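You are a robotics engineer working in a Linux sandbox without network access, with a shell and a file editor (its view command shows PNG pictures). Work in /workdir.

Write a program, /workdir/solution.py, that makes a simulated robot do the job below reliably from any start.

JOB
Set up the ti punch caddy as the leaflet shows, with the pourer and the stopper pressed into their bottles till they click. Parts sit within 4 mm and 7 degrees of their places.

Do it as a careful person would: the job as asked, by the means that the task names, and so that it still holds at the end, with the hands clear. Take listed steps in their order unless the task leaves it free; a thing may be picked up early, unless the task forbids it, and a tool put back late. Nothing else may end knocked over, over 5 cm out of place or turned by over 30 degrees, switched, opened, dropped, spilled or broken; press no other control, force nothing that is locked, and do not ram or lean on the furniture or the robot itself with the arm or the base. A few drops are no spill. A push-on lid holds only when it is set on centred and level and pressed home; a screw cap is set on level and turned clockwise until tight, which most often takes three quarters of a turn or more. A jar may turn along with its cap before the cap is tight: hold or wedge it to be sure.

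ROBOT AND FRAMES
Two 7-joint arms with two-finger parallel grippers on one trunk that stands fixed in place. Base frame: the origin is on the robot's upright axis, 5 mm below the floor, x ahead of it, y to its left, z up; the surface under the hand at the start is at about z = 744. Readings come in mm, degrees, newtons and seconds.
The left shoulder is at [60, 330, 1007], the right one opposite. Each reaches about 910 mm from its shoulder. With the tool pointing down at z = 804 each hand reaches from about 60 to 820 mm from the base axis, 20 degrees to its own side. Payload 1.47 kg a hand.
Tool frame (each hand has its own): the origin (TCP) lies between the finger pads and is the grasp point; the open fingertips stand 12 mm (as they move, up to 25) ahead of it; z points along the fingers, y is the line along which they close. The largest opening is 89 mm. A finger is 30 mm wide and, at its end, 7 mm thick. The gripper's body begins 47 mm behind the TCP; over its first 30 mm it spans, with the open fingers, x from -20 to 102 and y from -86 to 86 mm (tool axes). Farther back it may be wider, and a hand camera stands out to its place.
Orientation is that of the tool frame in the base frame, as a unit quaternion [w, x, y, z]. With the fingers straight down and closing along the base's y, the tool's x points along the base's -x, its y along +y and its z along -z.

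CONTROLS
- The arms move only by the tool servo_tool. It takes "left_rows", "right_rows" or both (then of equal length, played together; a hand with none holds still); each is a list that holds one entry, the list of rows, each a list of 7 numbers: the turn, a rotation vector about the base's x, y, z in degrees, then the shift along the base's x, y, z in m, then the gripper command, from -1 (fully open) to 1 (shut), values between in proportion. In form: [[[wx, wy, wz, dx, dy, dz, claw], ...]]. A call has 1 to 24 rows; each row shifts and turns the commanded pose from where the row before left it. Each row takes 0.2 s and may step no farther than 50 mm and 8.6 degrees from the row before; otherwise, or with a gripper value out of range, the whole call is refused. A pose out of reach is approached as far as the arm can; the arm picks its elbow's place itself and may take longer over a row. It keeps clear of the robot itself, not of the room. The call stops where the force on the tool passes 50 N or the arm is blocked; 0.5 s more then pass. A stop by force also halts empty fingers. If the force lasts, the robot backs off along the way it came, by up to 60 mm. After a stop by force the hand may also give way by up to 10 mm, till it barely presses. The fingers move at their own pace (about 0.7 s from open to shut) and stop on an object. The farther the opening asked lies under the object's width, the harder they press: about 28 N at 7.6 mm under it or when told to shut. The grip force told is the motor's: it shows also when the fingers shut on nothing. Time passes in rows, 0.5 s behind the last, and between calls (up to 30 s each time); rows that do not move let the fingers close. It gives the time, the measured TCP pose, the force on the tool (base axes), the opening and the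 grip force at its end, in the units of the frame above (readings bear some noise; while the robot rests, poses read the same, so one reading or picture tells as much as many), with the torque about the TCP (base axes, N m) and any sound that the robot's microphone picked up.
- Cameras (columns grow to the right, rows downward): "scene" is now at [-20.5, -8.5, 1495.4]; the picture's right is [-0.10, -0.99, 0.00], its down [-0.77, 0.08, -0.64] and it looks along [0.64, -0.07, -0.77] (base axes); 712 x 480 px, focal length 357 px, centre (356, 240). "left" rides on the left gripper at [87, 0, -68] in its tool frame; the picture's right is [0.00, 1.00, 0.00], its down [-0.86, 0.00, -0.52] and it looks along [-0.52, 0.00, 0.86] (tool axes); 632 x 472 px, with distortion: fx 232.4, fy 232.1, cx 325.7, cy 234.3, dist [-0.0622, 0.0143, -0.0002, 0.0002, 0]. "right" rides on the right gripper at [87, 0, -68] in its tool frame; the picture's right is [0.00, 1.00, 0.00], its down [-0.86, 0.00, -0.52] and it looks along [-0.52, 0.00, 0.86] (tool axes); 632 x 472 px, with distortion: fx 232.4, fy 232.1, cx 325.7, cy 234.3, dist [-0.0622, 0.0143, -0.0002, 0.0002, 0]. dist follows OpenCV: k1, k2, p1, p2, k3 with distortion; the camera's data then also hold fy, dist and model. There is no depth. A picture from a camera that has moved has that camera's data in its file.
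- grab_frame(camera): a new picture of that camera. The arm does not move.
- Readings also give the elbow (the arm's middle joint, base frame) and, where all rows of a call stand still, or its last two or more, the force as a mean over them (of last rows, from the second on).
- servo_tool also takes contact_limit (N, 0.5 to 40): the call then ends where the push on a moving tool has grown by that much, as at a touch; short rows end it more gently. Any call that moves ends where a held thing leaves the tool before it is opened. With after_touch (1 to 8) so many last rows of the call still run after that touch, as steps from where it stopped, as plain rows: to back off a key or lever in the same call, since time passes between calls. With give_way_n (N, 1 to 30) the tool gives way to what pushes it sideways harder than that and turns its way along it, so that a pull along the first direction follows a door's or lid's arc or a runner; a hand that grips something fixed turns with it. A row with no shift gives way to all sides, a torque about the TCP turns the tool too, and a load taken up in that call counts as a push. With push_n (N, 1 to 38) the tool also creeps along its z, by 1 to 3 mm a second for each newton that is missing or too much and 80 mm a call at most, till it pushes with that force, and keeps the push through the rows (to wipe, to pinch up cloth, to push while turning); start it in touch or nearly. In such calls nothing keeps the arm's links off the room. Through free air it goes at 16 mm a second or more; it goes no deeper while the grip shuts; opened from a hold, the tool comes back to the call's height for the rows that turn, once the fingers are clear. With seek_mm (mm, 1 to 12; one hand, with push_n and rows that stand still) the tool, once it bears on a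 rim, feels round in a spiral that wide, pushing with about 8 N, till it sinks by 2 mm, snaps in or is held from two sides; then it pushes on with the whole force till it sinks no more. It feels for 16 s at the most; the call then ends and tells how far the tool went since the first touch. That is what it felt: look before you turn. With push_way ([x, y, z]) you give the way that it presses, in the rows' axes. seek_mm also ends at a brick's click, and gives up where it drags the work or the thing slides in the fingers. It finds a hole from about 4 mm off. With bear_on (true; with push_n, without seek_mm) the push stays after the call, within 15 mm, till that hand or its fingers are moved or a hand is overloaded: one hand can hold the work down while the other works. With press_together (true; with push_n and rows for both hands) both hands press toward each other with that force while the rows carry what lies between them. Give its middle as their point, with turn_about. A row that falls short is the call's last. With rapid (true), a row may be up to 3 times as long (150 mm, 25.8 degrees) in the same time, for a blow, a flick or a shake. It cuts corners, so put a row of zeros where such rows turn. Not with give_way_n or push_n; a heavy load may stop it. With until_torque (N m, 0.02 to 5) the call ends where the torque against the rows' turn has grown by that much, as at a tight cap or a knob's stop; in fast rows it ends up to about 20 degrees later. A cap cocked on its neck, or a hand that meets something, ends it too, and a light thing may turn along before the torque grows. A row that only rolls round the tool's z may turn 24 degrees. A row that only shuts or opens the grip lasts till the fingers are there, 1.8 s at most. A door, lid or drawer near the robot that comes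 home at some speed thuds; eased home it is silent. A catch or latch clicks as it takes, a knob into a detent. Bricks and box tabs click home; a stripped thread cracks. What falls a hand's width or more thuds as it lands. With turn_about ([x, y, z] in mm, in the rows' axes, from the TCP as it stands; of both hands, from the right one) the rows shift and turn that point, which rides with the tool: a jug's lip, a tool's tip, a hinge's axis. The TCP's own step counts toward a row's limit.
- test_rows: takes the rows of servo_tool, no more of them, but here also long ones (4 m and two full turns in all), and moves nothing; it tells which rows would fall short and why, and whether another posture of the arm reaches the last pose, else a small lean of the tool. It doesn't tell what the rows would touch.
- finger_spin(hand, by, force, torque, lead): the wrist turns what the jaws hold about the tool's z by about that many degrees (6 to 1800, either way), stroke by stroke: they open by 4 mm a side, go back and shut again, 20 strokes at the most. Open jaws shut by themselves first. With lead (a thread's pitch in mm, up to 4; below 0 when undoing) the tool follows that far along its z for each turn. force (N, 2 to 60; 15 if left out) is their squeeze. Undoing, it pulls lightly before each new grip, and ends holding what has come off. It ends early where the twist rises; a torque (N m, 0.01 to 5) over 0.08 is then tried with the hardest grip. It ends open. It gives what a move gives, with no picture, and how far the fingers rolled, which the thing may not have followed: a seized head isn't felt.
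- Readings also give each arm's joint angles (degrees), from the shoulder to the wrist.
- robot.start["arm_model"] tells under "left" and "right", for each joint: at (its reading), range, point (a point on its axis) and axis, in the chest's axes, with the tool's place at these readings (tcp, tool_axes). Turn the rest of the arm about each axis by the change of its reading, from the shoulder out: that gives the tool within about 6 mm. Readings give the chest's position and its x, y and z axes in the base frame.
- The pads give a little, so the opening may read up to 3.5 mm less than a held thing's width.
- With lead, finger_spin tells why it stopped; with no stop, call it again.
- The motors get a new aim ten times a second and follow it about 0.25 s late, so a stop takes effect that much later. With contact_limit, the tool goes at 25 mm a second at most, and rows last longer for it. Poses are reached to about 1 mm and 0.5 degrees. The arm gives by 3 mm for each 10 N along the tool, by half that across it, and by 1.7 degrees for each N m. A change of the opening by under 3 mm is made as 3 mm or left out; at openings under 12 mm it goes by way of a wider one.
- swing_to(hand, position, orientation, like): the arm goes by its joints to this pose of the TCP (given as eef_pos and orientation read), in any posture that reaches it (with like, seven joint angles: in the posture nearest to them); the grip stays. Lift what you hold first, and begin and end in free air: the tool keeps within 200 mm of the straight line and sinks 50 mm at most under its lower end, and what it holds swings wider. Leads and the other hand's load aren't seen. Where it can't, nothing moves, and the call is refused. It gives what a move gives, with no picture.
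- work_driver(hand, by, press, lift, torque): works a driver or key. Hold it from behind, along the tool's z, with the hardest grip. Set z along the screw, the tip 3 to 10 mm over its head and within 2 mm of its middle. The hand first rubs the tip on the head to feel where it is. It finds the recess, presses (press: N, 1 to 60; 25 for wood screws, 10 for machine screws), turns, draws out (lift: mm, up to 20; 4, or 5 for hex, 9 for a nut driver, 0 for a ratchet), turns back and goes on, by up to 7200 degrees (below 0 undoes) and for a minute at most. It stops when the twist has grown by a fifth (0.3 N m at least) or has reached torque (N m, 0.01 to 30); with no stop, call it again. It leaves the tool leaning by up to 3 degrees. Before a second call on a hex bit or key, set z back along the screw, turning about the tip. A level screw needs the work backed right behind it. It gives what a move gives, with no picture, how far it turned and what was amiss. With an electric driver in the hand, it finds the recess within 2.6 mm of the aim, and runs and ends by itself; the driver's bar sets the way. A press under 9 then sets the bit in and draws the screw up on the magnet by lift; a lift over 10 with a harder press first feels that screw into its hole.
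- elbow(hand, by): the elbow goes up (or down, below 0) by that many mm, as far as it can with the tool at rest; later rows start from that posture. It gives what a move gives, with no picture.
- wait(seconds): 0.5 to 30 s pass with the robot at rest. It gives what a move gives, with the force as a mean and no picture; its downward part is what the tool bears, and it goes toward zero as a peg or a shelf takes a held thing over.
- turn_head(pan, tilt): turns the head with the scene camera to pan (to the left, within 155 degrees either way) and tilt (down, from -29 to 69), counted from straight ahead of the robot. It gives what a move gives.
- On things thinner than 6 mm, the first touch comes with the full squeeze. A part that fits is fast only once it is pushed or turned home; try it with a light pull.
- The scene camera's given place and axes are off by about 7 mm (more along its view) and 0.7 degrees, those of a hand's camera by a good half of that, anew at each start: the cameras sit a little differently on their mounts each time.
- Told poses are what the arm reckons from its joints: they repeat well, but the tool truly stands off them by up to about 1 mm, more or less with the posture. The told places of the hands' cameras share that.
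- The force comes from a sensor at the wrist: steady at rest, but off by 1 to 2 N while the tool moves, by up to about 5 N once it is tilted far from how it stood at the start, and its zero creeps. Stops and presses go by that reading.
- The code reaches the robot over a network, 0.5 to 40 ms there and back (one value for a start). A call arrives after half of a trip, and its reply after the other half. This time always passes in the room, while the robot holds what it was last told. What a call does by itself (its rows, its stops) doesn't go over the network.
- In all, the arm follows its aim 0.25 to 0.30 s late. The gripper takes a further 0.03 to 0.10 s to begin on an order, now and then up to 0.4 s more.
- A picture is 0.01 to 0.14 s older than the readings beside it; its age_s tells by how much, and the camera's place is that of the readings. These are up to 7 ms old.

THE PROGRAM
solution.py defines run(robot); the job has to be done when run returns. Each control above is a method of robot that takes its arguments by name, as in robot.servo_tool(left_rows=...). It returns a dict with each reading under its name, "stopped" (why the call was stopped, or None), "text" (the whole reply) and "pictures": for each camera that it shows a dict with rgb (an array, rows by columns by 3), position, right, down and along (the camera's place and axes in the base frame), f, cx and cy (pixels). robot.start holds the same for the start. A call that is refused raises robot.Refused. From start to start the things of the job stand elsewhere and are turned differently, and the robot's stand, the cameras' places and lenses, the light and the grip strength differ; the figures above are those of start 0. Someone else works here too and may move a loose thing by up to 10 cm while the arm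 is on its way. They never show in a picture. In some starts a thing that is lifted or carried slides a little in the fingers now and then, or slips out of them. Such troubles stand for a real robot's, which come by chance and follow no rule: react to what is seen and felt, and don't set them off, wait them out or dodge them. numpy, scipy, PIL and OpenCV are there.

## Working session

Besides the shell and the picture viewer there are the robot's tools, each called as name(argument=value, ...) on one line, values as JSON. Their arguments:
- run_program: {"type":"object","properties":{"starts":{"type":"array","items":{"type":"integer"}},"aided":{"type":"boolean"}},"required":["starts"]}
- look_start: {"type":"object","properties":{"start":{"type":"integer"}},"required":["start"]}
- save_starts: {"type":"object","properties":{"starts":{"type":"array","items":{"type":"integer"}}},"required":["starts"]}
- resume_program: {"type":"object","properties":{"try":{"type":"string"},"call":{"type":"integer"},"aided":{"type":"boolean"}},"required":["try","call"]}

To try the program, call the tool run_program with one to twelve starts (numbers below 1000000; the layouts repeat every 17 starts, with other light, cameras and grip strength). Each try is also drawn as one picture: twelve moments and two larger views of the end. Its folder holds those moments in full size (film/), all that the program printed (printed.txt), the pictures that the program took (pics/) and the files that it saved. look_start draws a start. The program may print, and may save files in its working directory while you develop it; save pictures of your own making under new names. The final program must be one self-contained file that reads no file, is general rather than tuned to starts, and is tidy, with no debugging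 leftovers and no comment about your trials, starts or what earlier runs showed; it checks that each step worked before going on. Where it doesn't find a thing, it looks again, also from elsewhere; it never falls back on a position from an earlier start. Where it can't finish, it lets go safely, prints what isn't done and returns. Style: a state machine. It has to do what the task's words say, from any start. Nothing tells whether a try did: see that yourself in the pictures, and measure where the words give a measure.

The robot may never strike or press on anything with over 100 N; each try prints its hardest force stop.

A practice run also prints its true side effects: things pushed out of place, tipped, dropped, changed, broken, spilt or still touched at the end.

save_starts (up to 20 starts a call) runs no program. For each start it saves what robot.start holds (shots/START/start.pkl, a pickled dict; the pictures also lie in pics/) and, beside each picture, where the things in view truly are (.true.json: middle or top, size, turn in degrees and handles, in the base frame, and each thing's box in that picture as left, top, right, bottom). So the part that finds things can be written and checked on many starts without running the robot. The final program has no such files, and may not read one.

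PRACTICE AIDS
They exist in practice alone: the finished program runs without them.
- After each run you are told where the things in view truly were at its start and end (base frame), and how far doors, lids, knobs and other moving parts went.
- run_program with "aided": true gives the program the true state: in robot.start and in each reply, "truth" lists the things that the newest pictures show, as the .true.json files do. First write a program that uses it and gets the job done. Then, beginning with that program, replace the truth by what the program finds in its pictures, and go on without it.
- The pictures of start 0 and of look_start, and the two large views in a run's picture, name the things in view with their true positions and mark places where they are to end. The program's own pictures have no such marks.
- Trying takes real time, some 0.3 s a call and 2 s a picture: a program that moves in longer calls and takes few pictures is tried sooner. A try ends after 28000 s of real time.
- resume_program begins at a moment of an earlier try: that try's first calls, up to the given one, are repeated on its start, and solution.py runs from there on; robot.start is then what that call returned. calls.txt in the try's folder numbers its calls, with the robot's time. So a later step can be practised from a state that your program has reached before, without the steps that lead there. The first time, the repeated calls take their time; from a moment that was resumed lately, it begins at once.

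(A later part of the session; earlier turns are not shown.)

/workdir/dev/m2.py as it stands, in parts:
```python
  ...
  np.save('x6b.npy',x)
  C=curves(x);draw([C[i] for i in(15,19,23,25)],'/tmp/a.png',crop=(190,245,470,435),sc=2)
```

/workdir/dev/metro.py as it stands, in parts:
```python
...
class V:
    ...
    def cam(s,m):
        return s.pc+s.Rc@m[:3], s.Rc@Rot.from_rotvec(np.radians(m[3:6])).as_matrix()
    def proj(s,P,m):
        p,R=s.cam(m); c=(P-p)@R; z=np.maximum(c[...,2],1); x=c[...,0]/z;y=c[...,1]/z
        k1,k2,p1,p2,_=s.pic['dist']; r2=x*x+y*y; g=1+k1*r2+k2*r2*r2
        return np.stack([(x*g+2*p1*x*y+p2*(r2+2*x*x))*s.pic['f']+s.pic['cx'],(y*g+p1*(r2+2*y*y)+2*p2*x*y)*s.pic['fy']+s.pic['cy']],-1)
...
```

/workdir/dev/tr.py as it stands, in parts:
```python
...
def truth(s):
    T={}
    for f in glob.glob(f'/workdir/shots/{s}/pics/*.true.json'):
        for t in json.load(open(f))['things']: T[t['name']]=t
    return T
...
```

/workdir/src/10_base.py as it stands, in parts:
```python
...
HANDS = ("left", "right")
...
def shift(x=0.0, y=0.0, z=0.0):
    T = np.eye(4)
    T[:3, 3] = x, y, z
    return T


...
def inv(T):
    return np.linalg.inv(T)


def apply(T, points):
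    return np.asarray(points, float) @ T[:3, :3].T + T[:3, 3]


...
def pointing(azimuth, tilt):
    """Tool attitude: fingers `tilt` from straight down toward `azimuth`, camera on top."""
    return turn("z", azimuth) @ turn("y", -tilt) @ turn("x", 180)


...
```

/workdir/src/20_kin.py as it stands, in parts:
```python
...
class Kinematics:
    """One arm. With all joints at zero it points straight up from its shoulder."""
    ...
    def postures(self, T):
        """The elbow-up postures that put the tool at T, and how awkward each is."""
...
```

run_program(starts=[6], aided=true)

```text
start 6: the program ran to its end; ended at 60 s after 31 calls; force stops 0; side effects: none; picture: runs/010_start6/film.png
truly, at the start (base frame, mm): punch caddy middle [637.0, 8.0, 762.0], turned -90.0 degrees; small rum bottle middle [770.0, 56.0, 828.0], turned -57.0 degrees; small syrup bottle middle [641.0, -301.0, 805.0], turned -129.0 degrees; serving lime middle [719.0, -318.0, 755.0], turned -92.0 degrees; small punch glass middle [756.0, 297.0, 778.0], turned 176.0 degrees; forked swizzle stick middle [756.0, -170.0, 751.0], turned -70.0 degrees; rum pourer middle [454.0, -74.0, 755.0], turned -123.0 degrees; syrup stopper middle [471.0, -178.0, 755.0], turned 143.0 degrees; drying block middle [543.0, 0.0, 758.0], turned -89.0 degrees
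truly, at the end (base frame, mm): punch caddy middle [637.0, 8.0, 762.0], turned -90.0 degrees; small rum bottle middle [770.0, 56.0, 828.0], turned -57.0 degrees; small syrup bottle middle [641.0, -301.0, 805.0], turned -129.0 degrees; serving lime middle [719.0, -318.0, 755.0], turned -92.0 degrees; small punch glass middle [756.0, 297.0, 778.0], turned 176.0 degrees; forked swizzle stick middle [756.0, -170.0, 751.0], turned -70.0 degrees; rum pourer middle [454.0, -74.0, 755.0], turned -123.0 degrees; syrup stopper middle [471.0, -178.0, 755.0], turned 143.0 degrees; drying block middle [543.0, 0.0, 758.0], turned -89.0 degrees
2 -0.1] err [-0.  -0.2 -0.3 -0.2 -0.2  0.2] None
right sink 34 dev 39 maxdq 64 dt 2.0 [ 0.  0.  0. 90.  0. 73.  0.] dq [-4.5  0.   4.5  0.  -0.1  0.1  0.1] err [ 0.1 -0.7 -0.4 -0.1  0.1 -0.1] None
right sink 0 dev 0 maxdq 4 dt 0.8 [ 0.  0.  0. 90.  0. 72.  0.] dq [-4.5  0.   4.6  0.  -0.2  0.   0.2] err [ 0.1  0.  -0.4 -0.1  0.1 -0.1] None
right sink 46 dev 47 maxdq 70 dt 2.1 [  0.   0.   0.  90.   0. 142.   0.] dq [-4.1 -0.4  4.1  0.2  0.  -0.2  0.2] err [-0.3  0.   0.2 -0.2 -0.4 -0.2] None
right sink 44 dev 45 maxdq 69 dt 2.1 [ 0.  0.  0. 90.  0. 73.  0.] dq [-3.8  0.   3.8  0.1  0.   0.   0. ] err [-0.  -0.3 -0.5  0.   0.1 -0.1] None
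right sink 0 dev 0 maxdq 4 dt 0.8 [ 0.  0.  0. 90.  0. 69.  0.] dq [-3.7  0.   3.8  0.1 -0.3 -0.1  0.2] err [ 0.3  0.2 -0.5 -0.2  0.  -0. ] None
right sink 55 dev 55 maxdq 76 dt 2.3 [  0.   0.   0.  90.   0. 145.   0.] dq [-3.3 -0.1  3.4  0.1  0.  -0.1  0. ] err [ 0.3  0.3 -0.1  0.1 -0.1  0.1] None
right sink 44 dev 49 maxdq 72 dt 2.2 [ 0.  0.  0. 90.  0. 73.  0.] dq [-3.1  0.2  3.  -0.3  0.3  0.4 -0.3] err [ 0.1 -0.1 -0.1  0.2  0.2  0.1] None
right sink 0 dev 1 maxdq 8 dt 0.9 [ 0.  0.  0. 90.  0. 65.  0.] dq [-3.1  0.2  2.9 -0.3  0.3  0.3 -0.2] err [ 0.4  0.  -0.6  0.2  0.3  0. ] None
right sink 66 dev 66 maxdq 84 dt 2.4 [  0.   0.   0.  90.   0. 149.   0.] dq [-2.6 -0.2  2.7  0.1 -0.1 -0.1 -0.3] err [ 0.   0.2  0.3  0.2 -0.2  0.3] None
right sink 44 dev 54 maxdq 76 dt 2.2 [ 0.  0.  0. 90.  0. 73.  0.] dq [-2.5  0.3  2.4 -0.4  0.2  0.4 -0.4] err [ 0.6 -0.3 -0.   0.2  0.3  0.3] None
right sink 0 dev 4 maxdq 21 dt 1.2 [ 0.  0.  0. 90.  0. 52.  0.] dq [-2.3  0.   2.4 -0.1 -0.3  0.1  0.4] err [ 0.2  0.2  0.2 -0.  -0.  -0.3] None
right sink 109 dev 110 maxdq 110 dt 2.9 [  0.   0.   0.  90.   0. 162.   0.] dq [ 7.2 -0.1 -7.4  0.2  0.2 -0.1  0.3] err [-0.3  0.  -0.5 -0.1 -0.1 -0.2] None
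right sink 0 dev 47 maxdq 94 dt 2.6 [ 17.6  -3.1  -1.1 115.   -0.1  68.1  16.5] dq [-3.  -0.1  2.8 -0.   0.4  0.1 -0.5] err [0.1 0.1 0.1 0.2 0.1 0.2] None
left sink 4 dev 268 maxdq 158 dt 4.1 [-22.4  37.2  29.8 111.5 -98.5 -74.5 -54. ] dq [-29.2  45.6  60.6  -8.7 -72.6  35.5  52. ] err [ 0.3 -0.1  0.3 -0.2  0.1 -0.1] None
right sink 0 dev 7 maxdq 86 dt 2.5 [-44.   -6.1  58.2 114.9   5.6  68.4 102. ] dq [ 3.5  0.1 -3.3  0.3 -0.3 -0.3  0.5] err [-0.1  0.5 -0.1  0.1 -0.2 -0.2] None
right sink 48 dev 121 maxdq 141 dt 4.8 [ 63.7  14.8 -47.4 155.5  17.7 -73.    6. ] dq [ 27.4  63.5 -49.7   2.1 -25.3   6.4  75.1] err [-0.4 -0.3 -0.1  0.   0.1  0. ] None
```

```bash
cd /workdir; head -7 runs/010_start6/printed.txt; cat src/10_base.py src/20_kin.py > dev/kin.py; cd dev; cat > m4.py <<'E'
from metro import *
from kin import *
L=pickle.load(open('../runs/010_start6/log.pkl','rb')); xb=np.load('x6b.npy')
ims=[]
for h,P,r,pic in L[:3]:
    v=V(('',h,(P[h][:3,3],P[h][:3,:3]),89,pic),False); T=P['right']; m=xb[:6]
    e=apply(inv(T),v.cam(m)[0]); print(e)
    s=3; g=np.mgrid[-300*s:40*s,-125*s:125*s]/s
    X=np.stack([0*g[0],g[1],g[0]] if abs(e[0])>abs(e[1]) else [g[1],0*g[0],g[0]],-1)
    uv=v.proj(apply(T,X),m).astype(np.float32); im=cv2.remap(v.rgb,uv[...,0],uv[...,1],cv2.INTER_CUBIC); im=(255*(im/255.)**.6).astype(np.uint8)
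    for z in range(-300,40,25):
        im[(z+300)*s,::4]=(0,255,0); cv2.putText(im,str(z),(2,(z+300)*s+12),0,.45,(255,255,0),1)
    for x in range(-125,125,25):
        im[::4,(x+125)*s]=(0,255,0); cv2.putText(im,str(x),((x+125)*s+2,1015),0,.45,(255,255,0),1)
    ims.append(im)
cv2.imwrite('/tmp/a.png',np.hstack([ims[0],np.vstack([ims[1][420:960],ims[2][540:]])])[...,::-1])
E
python3 m4.py
```

```text
left sink 0 dev 22 maxdq 146 dt 3.6 [ -4.4 -43.7  -0.1 130.8   0.7  83.   -4.5] dq [-0.5 -0.1  0.3 -0.   0.2  0.2 -0.2] err [-0.7  0.   0.3 -0.   0.1  0.1] None
right sink 0 dev 26 maxdq 133 dt 3.4 [ -4.4 -43.7  -0.1 130.8   0.7  83.   -4.5] dq [ 0.4 -0.2 -0.3  0.1 -0.2 -0.1  0.3] err [-0.3 -0.5 -0.1  0.   0.  -0.1] None
right sink 0 dev 18 maxdq 44 dt 1.7 [ -8.9  -3.1  12.  109.6  -2.   38.5   4.5] dq [ 5.5  0.3 -5.3 -0.4 -0.8  0.5  0.7] err [ 0.5  0.4  0.1  0.   0.3 -0.1] None
right sink 0 dev 241 maxdq 167 dt 4.1 [ -14.7   30.8   38.5   55.5  150.8  -65.5 -162. ] dq [-2.1  0.2  4.   1.1 -2.6 -0.   1.6] err [-0.5  0.7  0.2  0.1 -0.2 -0.1] None
right sink 0 dev 236 maxdq 165 dt 4.7 [ -7.1  -3.2  10.2 108.1  -2.1  40.1   4.5] dq [ 3.  -0.  -3.   0.1 -0.1 -0.1  0. ] err [-0.1 -0.6  0.   0.1 -0.   0. ] None
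right sink 0 dev 0 maxdq 2 dt 0.8 [ -5.5  -3.2   8.8 106.5  -2.2  41.7   4.5] dq [ 1.5 -0.1 -1.6  0.2  0.1 -0.1 -0.1] err [-0.2 -0.3  0.2  0.1 -0.1  0. ] None
right sink 0 dev 4 maxdq 31 dt 1.3 [ 0.  0.  0. 90.  0. 73.  0.] dq [-5.4 -0.1  5.4  0.   0.   0.   0.2] err [-0.1 -0.3  0.4  0.1 -0.  -0.2] None
[ -97.83 -324.53  -49.19]
[-323.35   99.06  -50.86]
[-323.85   99.16  -50.95]
```

View /tmp/a.png

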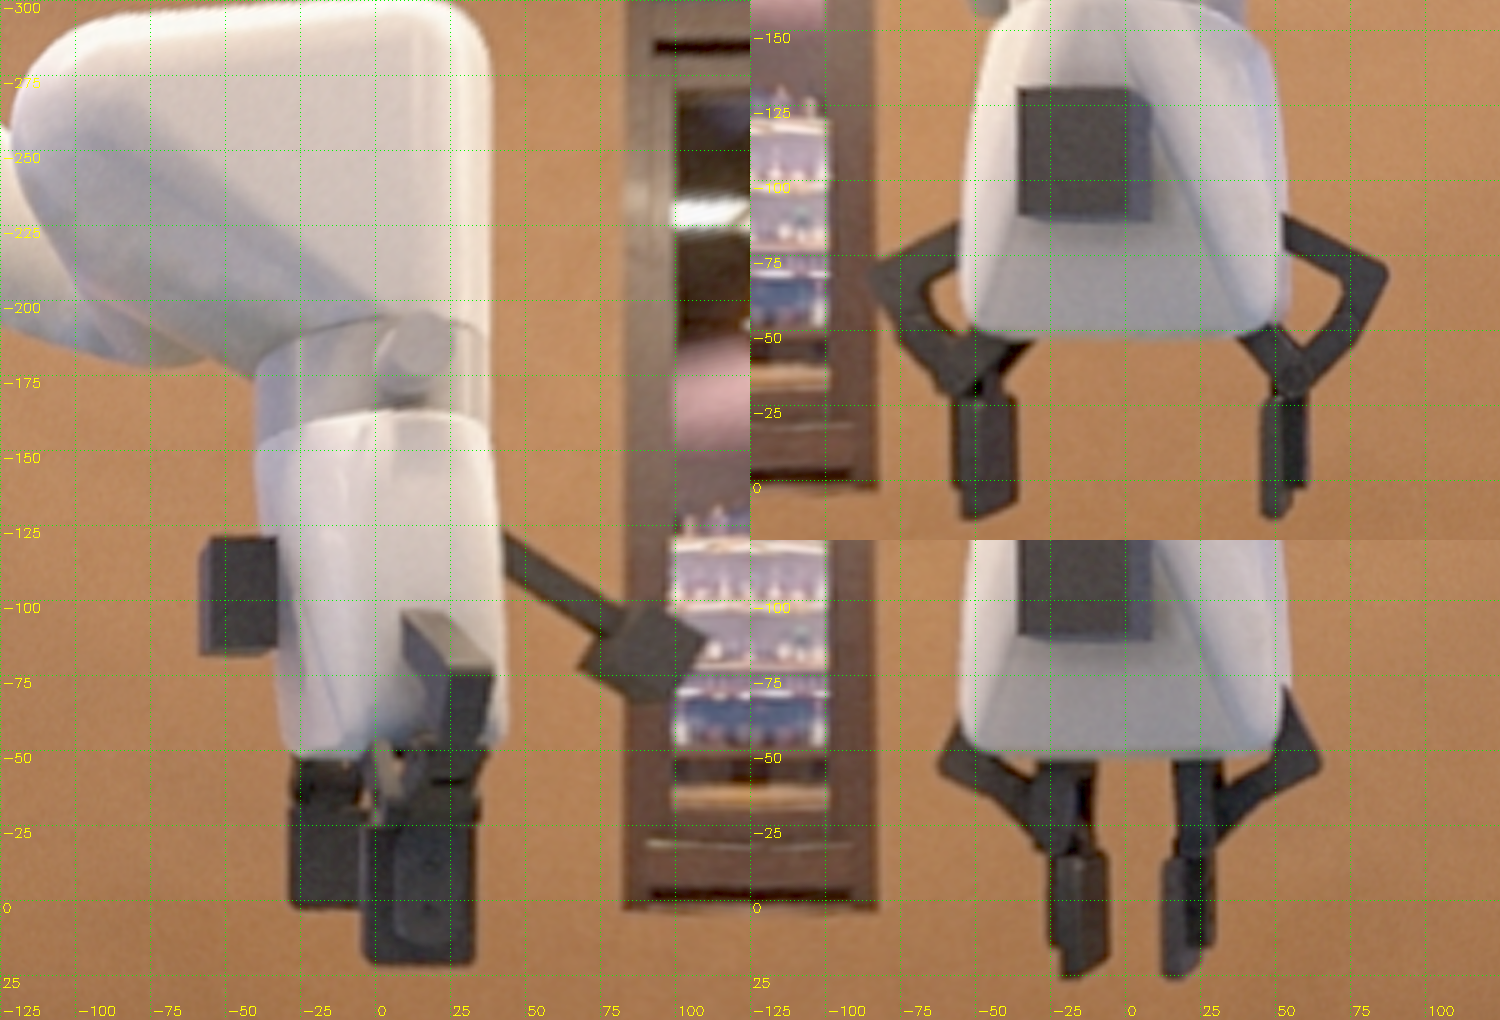

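```bash
cd /workdir
cat src/10_base.py src/20_kin.py > solution.py; cat >> solution.py <<'E'
import pickle
def run(robot):
    K={h:Kinematics(robot.start['arm_model'][h],robot.start['chest position']) for h in HANDS}
    st={'r':robot.start}; log=[]; truth={}
    def swing(h,T):
        Q,c=K[h].postures(T); q=Q[np.argmin(c)]
        o=Rotation.from_matrix(T[:3,:3]).as_quat()
        st['r']=robot.swing_to(hand=h,position=T[:3,3].tolist(),orientation=[o[3],*o[:3]],like=q.tolist())
    def pic(h):
        r=robot.grab_frame(camera=h); truth.update({t['name']:t for t in r['truth']})
        log.append((h,{k:v for k,v in st['r'].items() if k not in('pictures','truth')},r['pictures'][h]))
    st['r']=robot.servo_tool(**{h+'_rows':[[[0,0,0,0,0,(1110-robot.start[h+'_eef_pos'][2])/4000,-1]]*4] for h in HANDS})
    S={'left':1,'right':-1}
    for h in sorted(HANDS,key=lambda h:-S[h]*robot.start[h+'_eef_pos'][1]):
        d=S[h]*380-st['r'][h+'_eef_pos'][1]
        st['r']=robot.servo_tool(**{h+'_rows':[[[0,0,0,0,d/12000,0,-1]]*12]})
    for h in HANDS: swing(h,shift(420,S[h]*380,1110)@pointing(0,35))
    for h in HANDS:
        s=S[h]; pic(h)
        for x,y,az,t in((660,430,10,40),(730,130,-17,45),(470,120,-28,40)):
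            swing(h,shift(x,s*y,1110)@pointing(s*az,t)); pic(h)
        swing(h,shift(420,S[h]*380,1110)@pointing(0,35))
    pickle.dump((log,truth),open('log.pkl','wb'))
E
```

```text
(no output)
```

run_program(starts=[0,1,2,3,4,5,6,7,8], aided=true)

```text
start 0: the program ran to its end; ended at 28 s after 21 calls; force stops 0; side effects: none; picture: runs/011_start0/film.png
truly, at the start (base frame, mm): punch caddy middle [635.0, 257.0, 763.0], turned -82.0 degrees; small rum bottle middle [726.0, 35.0, 829.0], turned 84.0 degrees; small syrup bottle middle [743.0, -349.0, 807.0], turned 85.0 degrees; serving lime middle [459.0, -286.0, 756.0], turned 174.0 degrees; small punch glass middle [426.0, 87.0, 779.0], turned -135.0 degrees; forked swizzle stick middle [633.0, -396.0, 753.0], turned 77.0 degrees; rum pourer middle [632.0, -189.0, 756.0], turned 176.0 degrees; syrup stopper middle [787.0, -282.0, 756.0], turned -145.0 degrees; drying block middle [703.0, -119.0, 759.0], turned -119.0 degrees
truly, at the end (base frame, mm): punch caddy middle [635.0, 257.0, 763.0], turned -82.0 degrees; small rum bottle middle [726.0, 35.0, 829.0], turned 84.0 degrees; small syrup bottle middle [743.0, -349.0, 807.0], turned 85.0 degrees; serving lime middle [459.0, -286.0, 756.0], turned 174.0 degrees; small punch glass middle [426.0, 87.0, 779.0], turned -135.0 degrees; forked swizzle stick middle [633.0, -396.0, 753.0], turned 77.0 degrees; rum pourer middle [632.0, -189.0, 756.0], turned 176.0 degrees; syrup stopper middle [787.0, -282.0, 756.0], turned -145.0 degrees

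start 1: the program ran to its end; ended at 29 s after 21 calls; force stops 0; side effects: none; picture: runs/011_start1/film.png
truly, at the start (base frame, mm): punch caddy middle [746.0, 390.0, 759.0], turned 100.0 degrees; small rum bottle middle [412.0, 433.0, 825.0], turned 120.0 degrees; small syrup bottle middle [911.0, 149.0, 803.0], turned -131.0 degrees; serving lime middle [551.0, 130.0, 752.0], turned 6.0 degrees; small punch glass middle [403.0, 329.0, 775.0], turned 4.0 degrees; forked swizzle stick middle [715.0, 141.0, 749.0], turned -12.0 degrees; rum pourer middle [492.0, 577.0, 753.0], turned -132.0 degrees; syrup stopper middle [631.0, 365.0, 752.0], turned -122.0 degrees; drying block middle [524.0, 293.0, 755.0], turned -82.0 degrees
truly, at the end (base frame, mm): punch caddy middle [746.0, 390.0, 759.0], turned 100.0 degrees; small rum bottle middle [412.0, 433.0, 825.0], turned 120.0 degrees; small syrup bottle middle [911.0, 149.0, 803.0], turned -131.0 degrees; serving lime middle [551.0, 130.0, 752.0], turned 6.0 degrees; small punch glass middle [403.0, 329.0, 775.0], turned 4.0 degrees; forked swizzle stick middle [715.0, 141.0, 749.0], turned -12.0 degrees; rum pourer middle [492.0, 577.0, 753.0], turned -132.0 degrees; syrup stopper middle [631.0, 365.0, 752.0], turned -122.0 degrees; drying block middle [524.0, 293.0, 755.0], turned -82.0 degrees

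start 2: the program ran to its end; ended at 32 s after 21 calls; force stops 0; side effects: none; picture: runs/011_start2/film.png
truly, at the start (base frame, mm): punch caddy middle [754.0, 233.0, 749.0], turned -107.0 degrees; small rum bottle middle [716.0, 467.0, 815.0], turned -29.0 degrees; small syrup bottle middle [782.0, -97.0, 793.0], turned -103.0 degrees; serving lime middle [674.0, -85.0, 742.0], turned 31.0 degrees; small punch glass middle [586.0, 500.0, 765.0], turned -148.0 degrees; forked swizzle stick middle [567.0, 55.0, 739.0], turned -39.0 degrees; rum pourer middle [630.0, 60.0, 743.0], turned -58.0 degrees; syrup stopper middle [519.0, 64.0, 742.0], turned -88.0 degrees; drying block middle [588.0, 210.0, 745.0], turned -80.0 degrees
truly, at the end (base frame, mm): punch caddy middle [754.0, 233.0, 749.0], turned -107.0 degrees; small rum bottle middle [716.0, 467.0, 815.0], turned -29.0 degrees; small syrup bottle middle [782.0, -97.0, 793.0], turned -103.0 degrees; serving lime middle [674.0, -85.0, 742.0], turned 31.0 degrees; small punch glass middle [586.0, 500.0, 765.0], turned -148.0 degrees; forked swizzle stick middle [567.0, 55.0, 739.0], turned -39.0 degrees; rum pourer middle [630.0, 60.0, 743.0], turned -58.0 degrees; syrup stopper middle [519.0, 64.0, 742.0], turned -88.0 degrees; drying block middle [588.0, 210.0, 745.0], turned -80.0 degrees

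start 3: the program ran to its end; ended at 30 s after 21 calls; force stops 0; side effects: none; picture: runs/011_start3/film.png
truly, at the start (base frame, mm): punch caddy middle [675.0, 57.0, 760.0], turned -94.0 degrees; small rum bottle middle [705.0, 321.0, 826.0], turned 154.0 degrees; small syrup bottle middle [509.0, -133.0, 804.0], turned -99.0 degrees; serving lime middle [614.0, -255.0, 754.0], turned 93.0 degrees; small punch glass middle [522.0, 252.0, 777.0], turned 145.0 degrees; forked swizzle stick middle [407.0, 151.0, 751.0], turned 11.0 degrees; rum pourer middle [755.0, -120.0, 754.0], turned 40.0 degrees; syrup stopper middle [587.0, -61.0, 753.0], turned 77.0 degrees; drying block middle [543.0, 70.0, 756.0], turned -87.0 degrees
truly, at the end (base frame, mm): punch caddy middle [675.0, 57.0, 760.0], turned -94.0 degrees; small rum bottle middle [705.0, 321.0, 826.0], turned 154.0 degrees; small syrup bottle middle [509.0, -133.0, 804.0], turned -99.0 degrees; serving lime middle [614.0, -255.0, 754.0], turned 93.0 degrees; small punch glass middle [522.0, 252.0, 777.0], turned 145.0 degrees; forked swizzle stick middle [407.0, 151.0, 751.0], turned 11.0 degrees; rum pourer middle [755.0, -120.0, 754.0], turned 40.0 degrees; syrup stopper middle [587.0, -61.0, 753.0], turned 77.0 degrees

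start 4: the program ran to its end; ended at 28 s after 21 calls; force stops 0; side effects: none; picture: runs/011_start4/film.png
truly, at the start (base frame, mm): punch caddy middle [737.0, 133.0, 751.0], turned -81.0 degrees; small rum bottle middle [479.0, 209.0, 817.0], turned 113.0 degrees; small syrup bottle middle [846.0, -127.0, 795.0], turned -90.0 degrees; serving lime middle [571.0, -98.0, 745.0], turned -67.0 degrees; small punch glass middle [547.0, 367.0, 768.0], turned -75.0 degrees; forked swizzle stick middle [445.0, 57.0, 741.0], turned -93.0 degrees; rum pourer middle [632.0, 239.0, 745.0], turned -158.0 degrees; syrup stopper middle [747.0, -162.0, 744.0], turned -127.0 degrees; drying block middle [548.0, 62.0, 747.0], turned -87.0 degrees
truly, at the end (base frame, mm): punch caddy middle [737.0, 133.0, 751.0], turned -81.0 degrees; small rum bottle middle [479.0, 209.0, 817.0], turned 113.0 degrees; small syrup bottle middle [846.0, -127.0, 795.0], turned -90.0 degrees; serving lime middle [571.0, -98.0, 745.0], turned -67.0 degrees; small punch glass middle [547.0, 367.0, 768.0], turned -75.0 degrees; forked swizzle stick middle [445.0, 57.0, 741.0], turned -93.0 degrees; rum pourer middle [632.0, 239.0, 745.0], turned -158.0 degrees; syrup stopper middle [747.0, -162.0, 744.0], turned -127.0 degrees

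start 5: the program ran to its end; ended at 30 s after 21 calls; force stops 0; side effects: none; picture: runs/011_start5/film.png
truly, at the start (base frame, mm): punch caddy middle [742.0, 46.0, 765.0], turned -95.0 degrees; small rum bottle middle [848.0, 77.0, 831.0], turned 34.0 degrees; small syrup bottle middle [715.0, -193.0, 808.0], turned 154.0 degrees; serving lime middle [557.0, 80.0, 758.0], turned 144.0 degrees; small punch glass middle [746.0, 319.0, 781.0], turned 96.0 degrees; forked swizzle stick middle [557.0, -125.0, 754.0], turned 158.0 degrees; rum pourer middle [592.0, -262.0, 758.0], turned 100.0 degrees; syrup stopper middle [581.0, -167.0, 758.0], turned 148.0 degrees; drying block middle [632.0, 21.0, 761.0], turned -94.0 degrees
truly, at the end (base frame, mm): punch caddy middle [742.0, 46.0, 765.0], turned -95.0 degrees; small rum bottle middle [848.0, 77.0, 831.0], turned 34.0 degrees; small syrup bottle middle [715.0, -193.0, 808.0], turned 154.0 degrees; serving lime middle [557.0, 80.0, 758.0], turned 144.0 degrees; small punch glass middle [746.0, 319.0, 781.0], turned 96.0 degrees; forked swizzle stick middle [557.0, -125.0, 754.0], turned 158.0 degrees; rum pourer middle [592.0, -262.0, 758.0], turned 100.0 degrees; syrup stopper middle [581.0, -167.0, 758.0], turned 148.0 degrees

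start 6: the program ran to its end; ended at 27 s after 21 calls; force stops 0; side effects: none; picture: runs/011_start6/film.png
truly, at the start (base frame, mm): punch caddy middle [637.0, 8.0, 762.0], turned -90.0 degrees; small rum bottle middle [770.0, 56.0, 828.0], turned -57.0 degrees; small syrup bottle middle [641.0, -301.0, 805.0], turned -129.0 degrees; serving lime middle [719.0, -318.0, 755.0], turned -92.0 degrees; small punch glass middle [756.0, 297.0, 778.0], turned 176.0 degrees; forked swizzle stick middle [756.0, -170.0, 751.0], turned -70.0 degrees; rum pourer middle [454.0, -74.0, 755.0], turned -123.0 degrees; syrup stopper middle [471.0, -178.0, 755.0], turned 143.0 degrees; drying block middle [543.0, 0.0, 758.0], turned -89.0 degrees
truly, at the end (base frame, mm): punch caddy middle [637.0, 8.0, 762.0], turned -90.0 degrees; small rum bottle middle [770.0, 56.0, 828.0], turned -57.0 degrees; small syrup bottle middle [641.0, -301.0, 805.0], turned -129.0 degrees; serving lime middle [719.0, -318.0, 755.0], turned -92.0 degrees; small punch glass middle [756.0, 297.0, 778.0], turned 176.0 degrees; forked swizzle stick middle [756.0, -170.0, 751.0], turned -70.0 degrees; rum pourer middle [454.0, -74.0, 755.0], turned -123.0 degrees; syrup stopper middle [471.0, -178.0, 755.0], turned 143.0 degrees

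start 7: the program ran to its end; ended at 30 s after 21 calls; force stops 0; side effects: none; picture: runs/011_start7/film.png
truly, at the start (base frame, mm): punch caddy middle [724.0, 57.0, 749.0], turned -85.0 degrees; small rum bottle middle [735.0, 280.0, 815.0], turned -27.0 degrees; small syrup bottle middle [620.0, -136.0, 793.0], turned -23.0 degrees; serving lime middle [742.0, -210.0, 743.0], turned 7.0 degrees; small punch glass middle [552.0, 323.0, 766.0], turned 144.0 degrees; forked swizzle stick middle [458.0, -76.0, 739.0], turned 125.0 degrees; rum pourer middle [603.0, -89.0, 743.0], turned 91.0 degrees; syrup stopper middle [581.0, 242.0, 742.0], turned 178.0 degrees; drying block middle [604.0, 32.0, 745.0], turned -95.0 degrees
truly, at the end (base frame, mm): punch caddy middle [724.0, 57.0, 749.0], turned -85.0 degrees; small rum bottle middle [735.0, 280.0, 815.0], turned -27.0 degrees; small syrup bottle middle [620.0, -136.0, 793.0], turned -23.0 degrees; serving lime middle [742.0, -210.0, 743.0], turned 7.0 degrees; small punch glass middle [552.0, 323.0, 766.0], turned 144.0 degrees; forked swizzle stick middle [458.0, -76.0, 739.0], turned 125.0 degrees; rum pourer middle [603.0, -89.0, 743.0], turned 91.0 degrees; syrup stopper middle [581.0, 242.0, 742.0], turned 178.0 degrees

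start 8: the program ran to its end; ended at 30 s after 21 calls; force stops 0; side effects: none; picture: runs/011_start8/film.png
truly, at the start (base frame, mm): punch caddy middle [740.0, 158.0, 762.0], turned 99.0 degrees; small rum bottle middle [754.0, 383.0, 828.0], turned -139.0 degrees; small syrup bottle middle [506.0, -53.0, 806.0], turned -169.0 degrees; serving lime middle [494.0, -225.0, 755.0], turned -70.0 degrees; small punch glass middle [546.0, 346.0, 778.0], turned 78.0 degrees; forked swizzle stick middle [607.0, -100.0, 752.0], turned 68.0 degrees; rum pourer middle [702.0, -162.0, 755.0], turned 93.0 degrees; syrup stopper middle [656.0, -108.0, 755.0], turned 160.0 degrees; drying block middle [535.0, 116.0, 758.0], turned -87.0 degrees
truly, at the end (base frame, mm): punch caddy middle [740.0, 158.0, 762.0], turned 99.0 degrees; small rum bottle middle [754.0, 383.0, 828.0], turned -139.0 degrees; small syrup bottle middle [506.0, -53.0, 806.0], turned -169.0 degrees; serving lime middle [494.0, -225.0, 755.0], turned -70.0 degrees; small punch glass middle [546.0, 346.0, 778.0], turned 78.0 degrees; forked swizzle stick middle [607.0, -100.0, 752.0], turned 68.0 degrees; rum pourer middle [702.0, -162.0, 755.0], turned 93.0 degrees; syrup stopper middle [656.0, -108.0, 755.0], turned 160.0 degrees
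```

run_program(starts=[9,10,11,12,13,14,15,16,33], aided=true)

```text
start 9: the program ran to its end; ended at 29 s after 21 calls; force stops 0; side effects: none; picture: runs/012_start9/film.png
truly, at the start (base frame, mm): punch caddy middle [759.0, -75.0, 762.0], turned -97.0 degrees; small rum bottle middle [533.0, 249.0, 828.0], turned -156.0 degrees; small syrup bottle middle [606.0, -160.0, 805.0], turned -64.0 degrees; serving lime middle [738.0, -334.0, 755.0], turned -150.0 degrees; small punch glass middle [732.0, 183.0, 778.0], turned -179.0 degrees; forked swizzle stick middle [495.0, 23.0, 752.0], turned 100.0 degrees; rum pourer middle [676.0, 251.0, 755.0], turned 105.0 degrees; syrup stopper middle [613.0, 232.0, 755.0], turned 78.0 degrees; drying block middle [582.0, 19.0, 758.0], turned -90.0 degrees
truly, at the end (base frame, mm): punch caddy middle [759.0, -75.0, 762.0], turned -97.0 degrees; small rum bottle middle [533.0, 249.0, 828.0], turned -156.0 degrees; small syrup bottle middle [606.0, -160.0, 805.0], turned -64.0 degrees; serving lime middle [738.0, -334.0, 755.0], turned -150.0 degrees; small punch glass middle [732.0, 183.0, 778.0], turned -179.0 degrees; forked swizzle stick middle [495.0, 23.0, 752.0], turned 100.0 degrees; rum pourer middle [676.0, 251.0, 755.0], turned 105.0 degrees; syrup stopper middle [613.0, 232.0, 755.0], turned 78.0 degrees

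start 10: the program ran to its end; ended at 29 s after 21 calls; force stops 0; side effects: none; picture: runs/012_start10/film.png
truly, at the start (base frame, mm): punch caddy middle [722.0, -49.0, 765.0], turned -83.0 degrees; small rum bottle middle [505.0, -107.0, 831.0], turned 39.0 degrees; small syrup bottle middle [791.0, -260.0, 809.0], turned 96.0 degrees; serving lime middle [687.0, -303.0, 759.0], turned -116.0 degrees; small punch glass middle [577.0, 240.0, 782.0], turned -117.0 degrees; forked swizzle stick middle [614.0, 81.0, 754.0], turned -147.0 degrees; rum pourer middle [596.0, -163.0, 758.0], turned -171.0 degrees; syrup stopper middle [829.0, -83.0, 758.0], turned -96.0 degrees; drying block middle [618.0, -63.0, 761.0], turned -83.0 degrees
truly, at the end (base frame, mm): punch caddy middle [722.0, -49.0, 765.0], turned -83.0 degrees; small rum bottle middle [505.0, -107.0, 831.0], turned 39.0 degrees; small syrup bottle middle [791.0, -260.0, 809.0], turned 96.0 degrees; serving lime middle [687.0, -303.0, 759.0], turned -116.0 degrees; small punch glass middle [577.0, 240.0, 782.0], turned -117.0 degrees; forked swizzle stick middle [614.0, 81.0, 754.0], turned -147.0 degrees; rum pourer middle [596.0, -163.0, 758.0], turned -171.0 degrees; syrup stopper middle [829.0, -83.0, 758.0], turned -96.0 degrees

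start 11: the program ran to its end; ended at 29 s after 21 calls; force stops 0; side effects: none; picture: runs/012_start11/film.png
truly, at the start (base frame, mm): punch caddy middle [717.0, 96.0, 752.0], turned 87.0 degrees; small rum bottle middle [483.0, 169.0, 818.0], turned -164.0 degrees; small syrup bottle middle [753.0, -214.0, 796.0], turned -58.0 degrees; serving lime middle [396.0, -238.0, 745.0], turned -105.0 degrees; small punch glass middle [605.0, 34.0, 768.0], turned -120.0 degrees; forked swizzle stick middle [625.0, -215.0, 742.0], turned 93.0 degrees; rum pourer middle [495.0, 253.0, 746.0], turned -92.0 degrees; syrup stopper middle [676.0, -189.0, 745.0], turned 168.0 degrees; drying block middle [527.0, -4.0, 748.0], turned -89.0 degrees
truly, at the end (base frame, mm): punch caddy middle [717.0, 96.0, 752.0], turned 87.0 degrees; small rum bottle middle [483.0, 169.0, 818.0], turned -164.0 degrees; small syrup bottle middle [753.0, -214.0, 796.0], turned -58.0 degrees; serving lime middle [396.0, -238.0, 745.0], turned -105.0 degrees; small punch glass middle [605.0, 34.0, 768.0], turned -120.0 degrees; forked swizzle stick middle [625.0, -215.0, 742.0], turned 93.0 degrees; rum pourer middle [495.0, 253.0, 746.0], turned -92.0 degrees; syrup stopper middle [676.0, -189.0, 745.0], turned 168.0 degrees

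start 12: the program ran to its end; ended at 30 s after 21 calls; force stops 0; side effects: none; picture: runs/012_start12/film.png
truly, at the start (base frame, mm): punch caddy middle [654.0, 172.0, 760.0], turned -81.0 degrees; small rum bottle middle [684.0, 397.0, 826.0], turned 19.0 degrees; small syrup bottle middle [812.0, 42.0, 804.0], turned 33.0 degrees; serving lime middle [742.0, -93.0, 754.0], turned -59.0 degrees; small punch glass middle [361.0, 397.0, 777.0], turned -12.0 degrees; forked swizzle stick middle [468.0, 273.0, 750.0], turned 27.0 degrees; rum pourer middle [499.0, -17.0, 754.0], turned 88.0 degrees; syrup stopper middle [777.0, 266.0, 753.0], turned 68.0 degrees; drying block middle [523.0, 96.0, 756.0], turned -67.0 degrees
truly, at the end (base frame, mm): punch caddy middle [654.0, 172.0, 760.0], turned -81.0 degrees; small rum bottle middle [684.0, 397.0, 826.0], turned 19.0 degrees; small syrup bottle middle [812.0, 42.0, 804.0], turned 33.0 degrees; serving lime middle [742.0, -93.0, 754.0], turned -59.0 degrees; small punch glass middle [361.0, 397.0, 777.0], turned -12.0 degrees; forked swizzle stick middle [468.0, 273.0, 750.0], turned 27.0 degrees; rum pourer middle [499.0, -17.0, 754.0], turned 88.0 degrees; syrup stopper middle [777.0, 266.0, 753.0], turned 68.0 degrees

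start 13: the program ran to its end; ended at 30 s after 21 calls; force stops 0; side effects: none; picture: runs/012_start13/film.png
truly, at the start (base frame, mm): punch caddy middle [730.0, 247.0, 757.0], turned -94.0 degrees; small rum bottle middle [551.0, 322.0, 823.0], turned 110.0 degrees; small syrup bottle middle [580.0, -84.0, 801.0], turned 4.0 degrees; serving lime middle [612.0, -17.0, 750.0], turned -85.0 degrees; small punch glass middle [572.0, 112.0, 773.0], turned -42.0 degrees; forked swizzle stick middle [734.0, -11.0, 747.0], turned -151.0 degrees; rum pourer middle [604.0, 217.0, 751.0], turned -71.0 degrees; syrup stopper middle [675.0, -148.0, 750.0], turned -117.0 degrees; drying block middle [496.0, -36.0, 753.0], turned -91.0 degrees
truly, at the end (base frame, mm): punch caddy middle [730.0, 247.0, 757.0], turned -94.0 degrees; small rum bottle middle [551.0, 322.0, 823.0], turned 110.0 degrees; small syrup bottle middle [580.0, -84.0, 801.0], turned 4.0 degrees; serving lime middle [612.0, -17.0, 750.0], turned -85.0 degrees; small punch glass middle [572.0, 112.0, 773.0], turned -42.0 degrees; forked swizzle stick middle [734.0, -11.0, 747.0], turned -151.0 degrees; rum pourer middle [604.0, 217.0, 751.0], turned -71.0 degrees; syrup stopper middle [675.0, -148.0, 750.0], turned -117.0 degrees

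start 14: the program ran to its end; ended at 28 s after 21 calls; force stops 0; side effects: none; picture: runs/012_start14/film.png
truly, at the start (base frame, mm): punch caddy middle [709.0, -40.0, 763.0], turned -96.0 degrees; small rum bottle middle [816.0, -119.0, 829.0], turned 109.0 degrees; small syrup bottle middle [588.0, -250.0, 806.0], turned 175.0 degrees; serving lime middle [650.0, -431.0, 756.0], turned 10.0 degrees; small punch glass middle [555.0, 170.0, 779.0], turned -70.0 degrees; forked swizzle stick middle [635.0, -314.0, 752.0], turned -28.0 degrees; rum pourer middle [756.0, 235.0, 756.0], turned 44.0 degrees; syrup stopper middle [521.0, 9.0, 756.0], turned 17.0 degrees; drying block middle [567.0, 8.0, 759.0], turned -116.0 degrees
truly, at the end (base frame, mm): punch caddy middle [709.0, -40.0, 763.0], turned -96.0 degrees; small rum bottle middle [816.0, -119.0, 829.0], turned 109.0 degrees; small syrup bottle middle [588.0, -250.0, 806.0], turned 175.0 degrees; serving lime middle [650.0, -431.0, 756.0], turned 10.0 degrees; small punch glass middle [555.0, 170.0, 779.0], turned -70.0 degrees; forked swizzle stick middle [635.0, -314.0, 752.0], turned -28.0 degrees; rum pourer middle [756.0, 235.0, 756.0], turned 44.0 degrees; syrup stopper middle [521.0, 9.0, 756.0], turned 17.0 degrees

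start 15: the program ran to its end; ended at 30 s after 21 calls; force stops 0; side effects: none; picture: runs/012_start15/film.png
truly, at the start (base frame, mm): punch caddy middle [711.0, -196.0, 753.0], turned -118.0 degrees; small rum bottle middle [620.0, 173.0, 819.0], turned -142.0 degrees; small syrup bottle middle [610.0, -471.0, 797.0], turned 56.0 degrees; serving lime middle [466.0, -169.0, 746.0], turned -107.0 degrees; small punch glass middle [825.0, 34.0, 769.0], turned -35.0 degrees; forked swizzle stick middle [468.0, -312.0, 743.0], turned -48.0 degrees; rum pourer middle [472.0, -69.0, 747.0], turned -70.0 degrees; syrup stopper middle [537.0, 157.0, 746.0], turned -28.0 degrees; drying block middle [549.0, -114.0, 749.0], turned -95.0 degrees
truly, at the end (base frame, mm): punch caddy middle [711.0, -196.0, 753.0], turned -118.0 degrees; small rum bottle middle [620.0, 173.0, 819.0], turned -142.0 degrees; small syrup bottle middle [610.0, -471.0, 797.0], turned 56.0 degrees; serving lime middle [466.0, -169.0, 746.0], turned -107.0 degrees; small punch glass middle [825.0, 34.0, 769.0], turned -35.0 degrees; forked swizzle stick middle [468.0, -312.0, 743.0], turned -48.0 degrees; rum pourer middle [472.0, -69.0, 747.0], turned -70.0 degrees; syrup stopper middle [537.0, 157.0, 746.0], turned -28.0 degrees

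start 16: the program ran to its end; ended at 27 s after 21 calls; force stops 0; side effects: none; picture: runs/012_start16/film.png
truly, at the start (base frame, mm): punch caddy middle [649.0, 314.0, 760.0], turned -68.0 degrees; small rum bottle middle [638.0, -34.0, 826.0], turned -132.0 degrees; small syrup bottle middle [701.0, 90.0, 803.0], turned 15.0 degrees; serving lime middle [844.0, 245.0, 753.0], turned 6.0 degrees; small punch glass middle [774.0, -246.0, 776.0], turned 171.0 degrees; forked swizzle stick middle [703.0, -137.0, 749.0], turned 155.0 degrees; rum pourer middle [743.0, 15.0, 753.0], turned -55.0 degrees; syrup stopper middle [923.0, -149.0, 753.0], turned -109.0 degrees; leaflet middle [447.0, 67.0, 873.0], turned 96.0 degrees
truly, at the end (base frame, mm): punch caddy middle [649.0, 314.0, 760.0], turned -68.0 degrees; small rum bottle middle [638.0, -34.0, 826.0], turned -132.0 degrees; small syrup bottle middle [701.0, 90.0, 803.0], turned 15.0 degrees; serving lime middle [844.0, 245.0, 753.0], turned 6.0 degrees; small punch glass middle [774.0, -246.0, 776.0], turned 171.0 degrees; forked swizzle stick middle [703.0, -137.0, 749.0], turned 155.0 degrees; rum pourer middle [743.0, 15.0, 753.0], turned -55.0 degrees; syrup stopper middle [923.0, -149.0, 753.0], turned -109.0 degrees; leaflet middle [447.0, 67.0, 873.0], turned 96.0 degrees

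start 33: the program ran to its end; ended at 29 s after 21 calls; force stops 0; side effects: none; picture: runs/012_start33/film.png
truly, at the start (base frame, mm): punch caddy middle [649.0, 314.0, 760.0], turned -68.0 degrees; small rum bottle middle [638.0, -34.0, 826.0], turned -132.0 degrees; small syrup bottle middle [701.0, 90.0, 804.0], turned 15.0 degrees; serving lime middle [844.0, 245.0, 753.0], turned 6.0 degrees; small punch glass middle [774.0, -246.0, 776.0], turned 171.0 degrees; forked swizzle stick middle [703.0, -137.0, 750.0], turned 155.0 degrees; rum pourer middle [743.0, 15.0, 753.0], turned -55.0 degrees; syrup stopper middle [923.0, -148.0, 753.0], turned -109.0 degrees; leaflet middle [448.0, 65.0, 874.0], turned 96.0 degrees
truly, at the end (base frame, mm): punch caddy middle [649.0, 314.0, 760.0], turned -68.0 degrees; small rum bottle middle [638.0, -34.0, 826.0], turned -132.0 degrees; small syrup bottle middle [701.0, 90.0, 804.0], turned 15.0 degrees; serving lime middle [844.0, 245.0, 753.0], turned 6.0 degrees; small punch glass middle [774.0, -246.0, 776.0], turned 171.0 degrees; forked swizzle stick middle [703.0, -137.0, 750.0], turned 155.0 degrees; rum pourer middle [743.0, 15.0, 753.0], turned -55.0 degrees; syrup stopper middle [923.0, -148.0, 753.0], turned -109.0 degrees; leaflet middle [448.0, 65.0, 874.0], turned 96.0 degrees
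```

```bash
cd /workdir; df -h . | tail -1; python3 -c "
import pickle,numpy as np,cv2
ims=[]
for r,i in(('011_start5',2),('011_start5',4),('012_start16',2),('012_start16',7)):
    L,T=pickle.load(open(f'runs/{r}/log.pkl','rb')); ims.append(L[i][2]['rgb'])
cv2.imwrite('/tmp/a.png',np.vstack([np.hstack(ims[:2]),np.hstack(ims[2:])])[...,::-1])
"
```

```text
/dev/vda        252G  1.9G   80G   3% /
```

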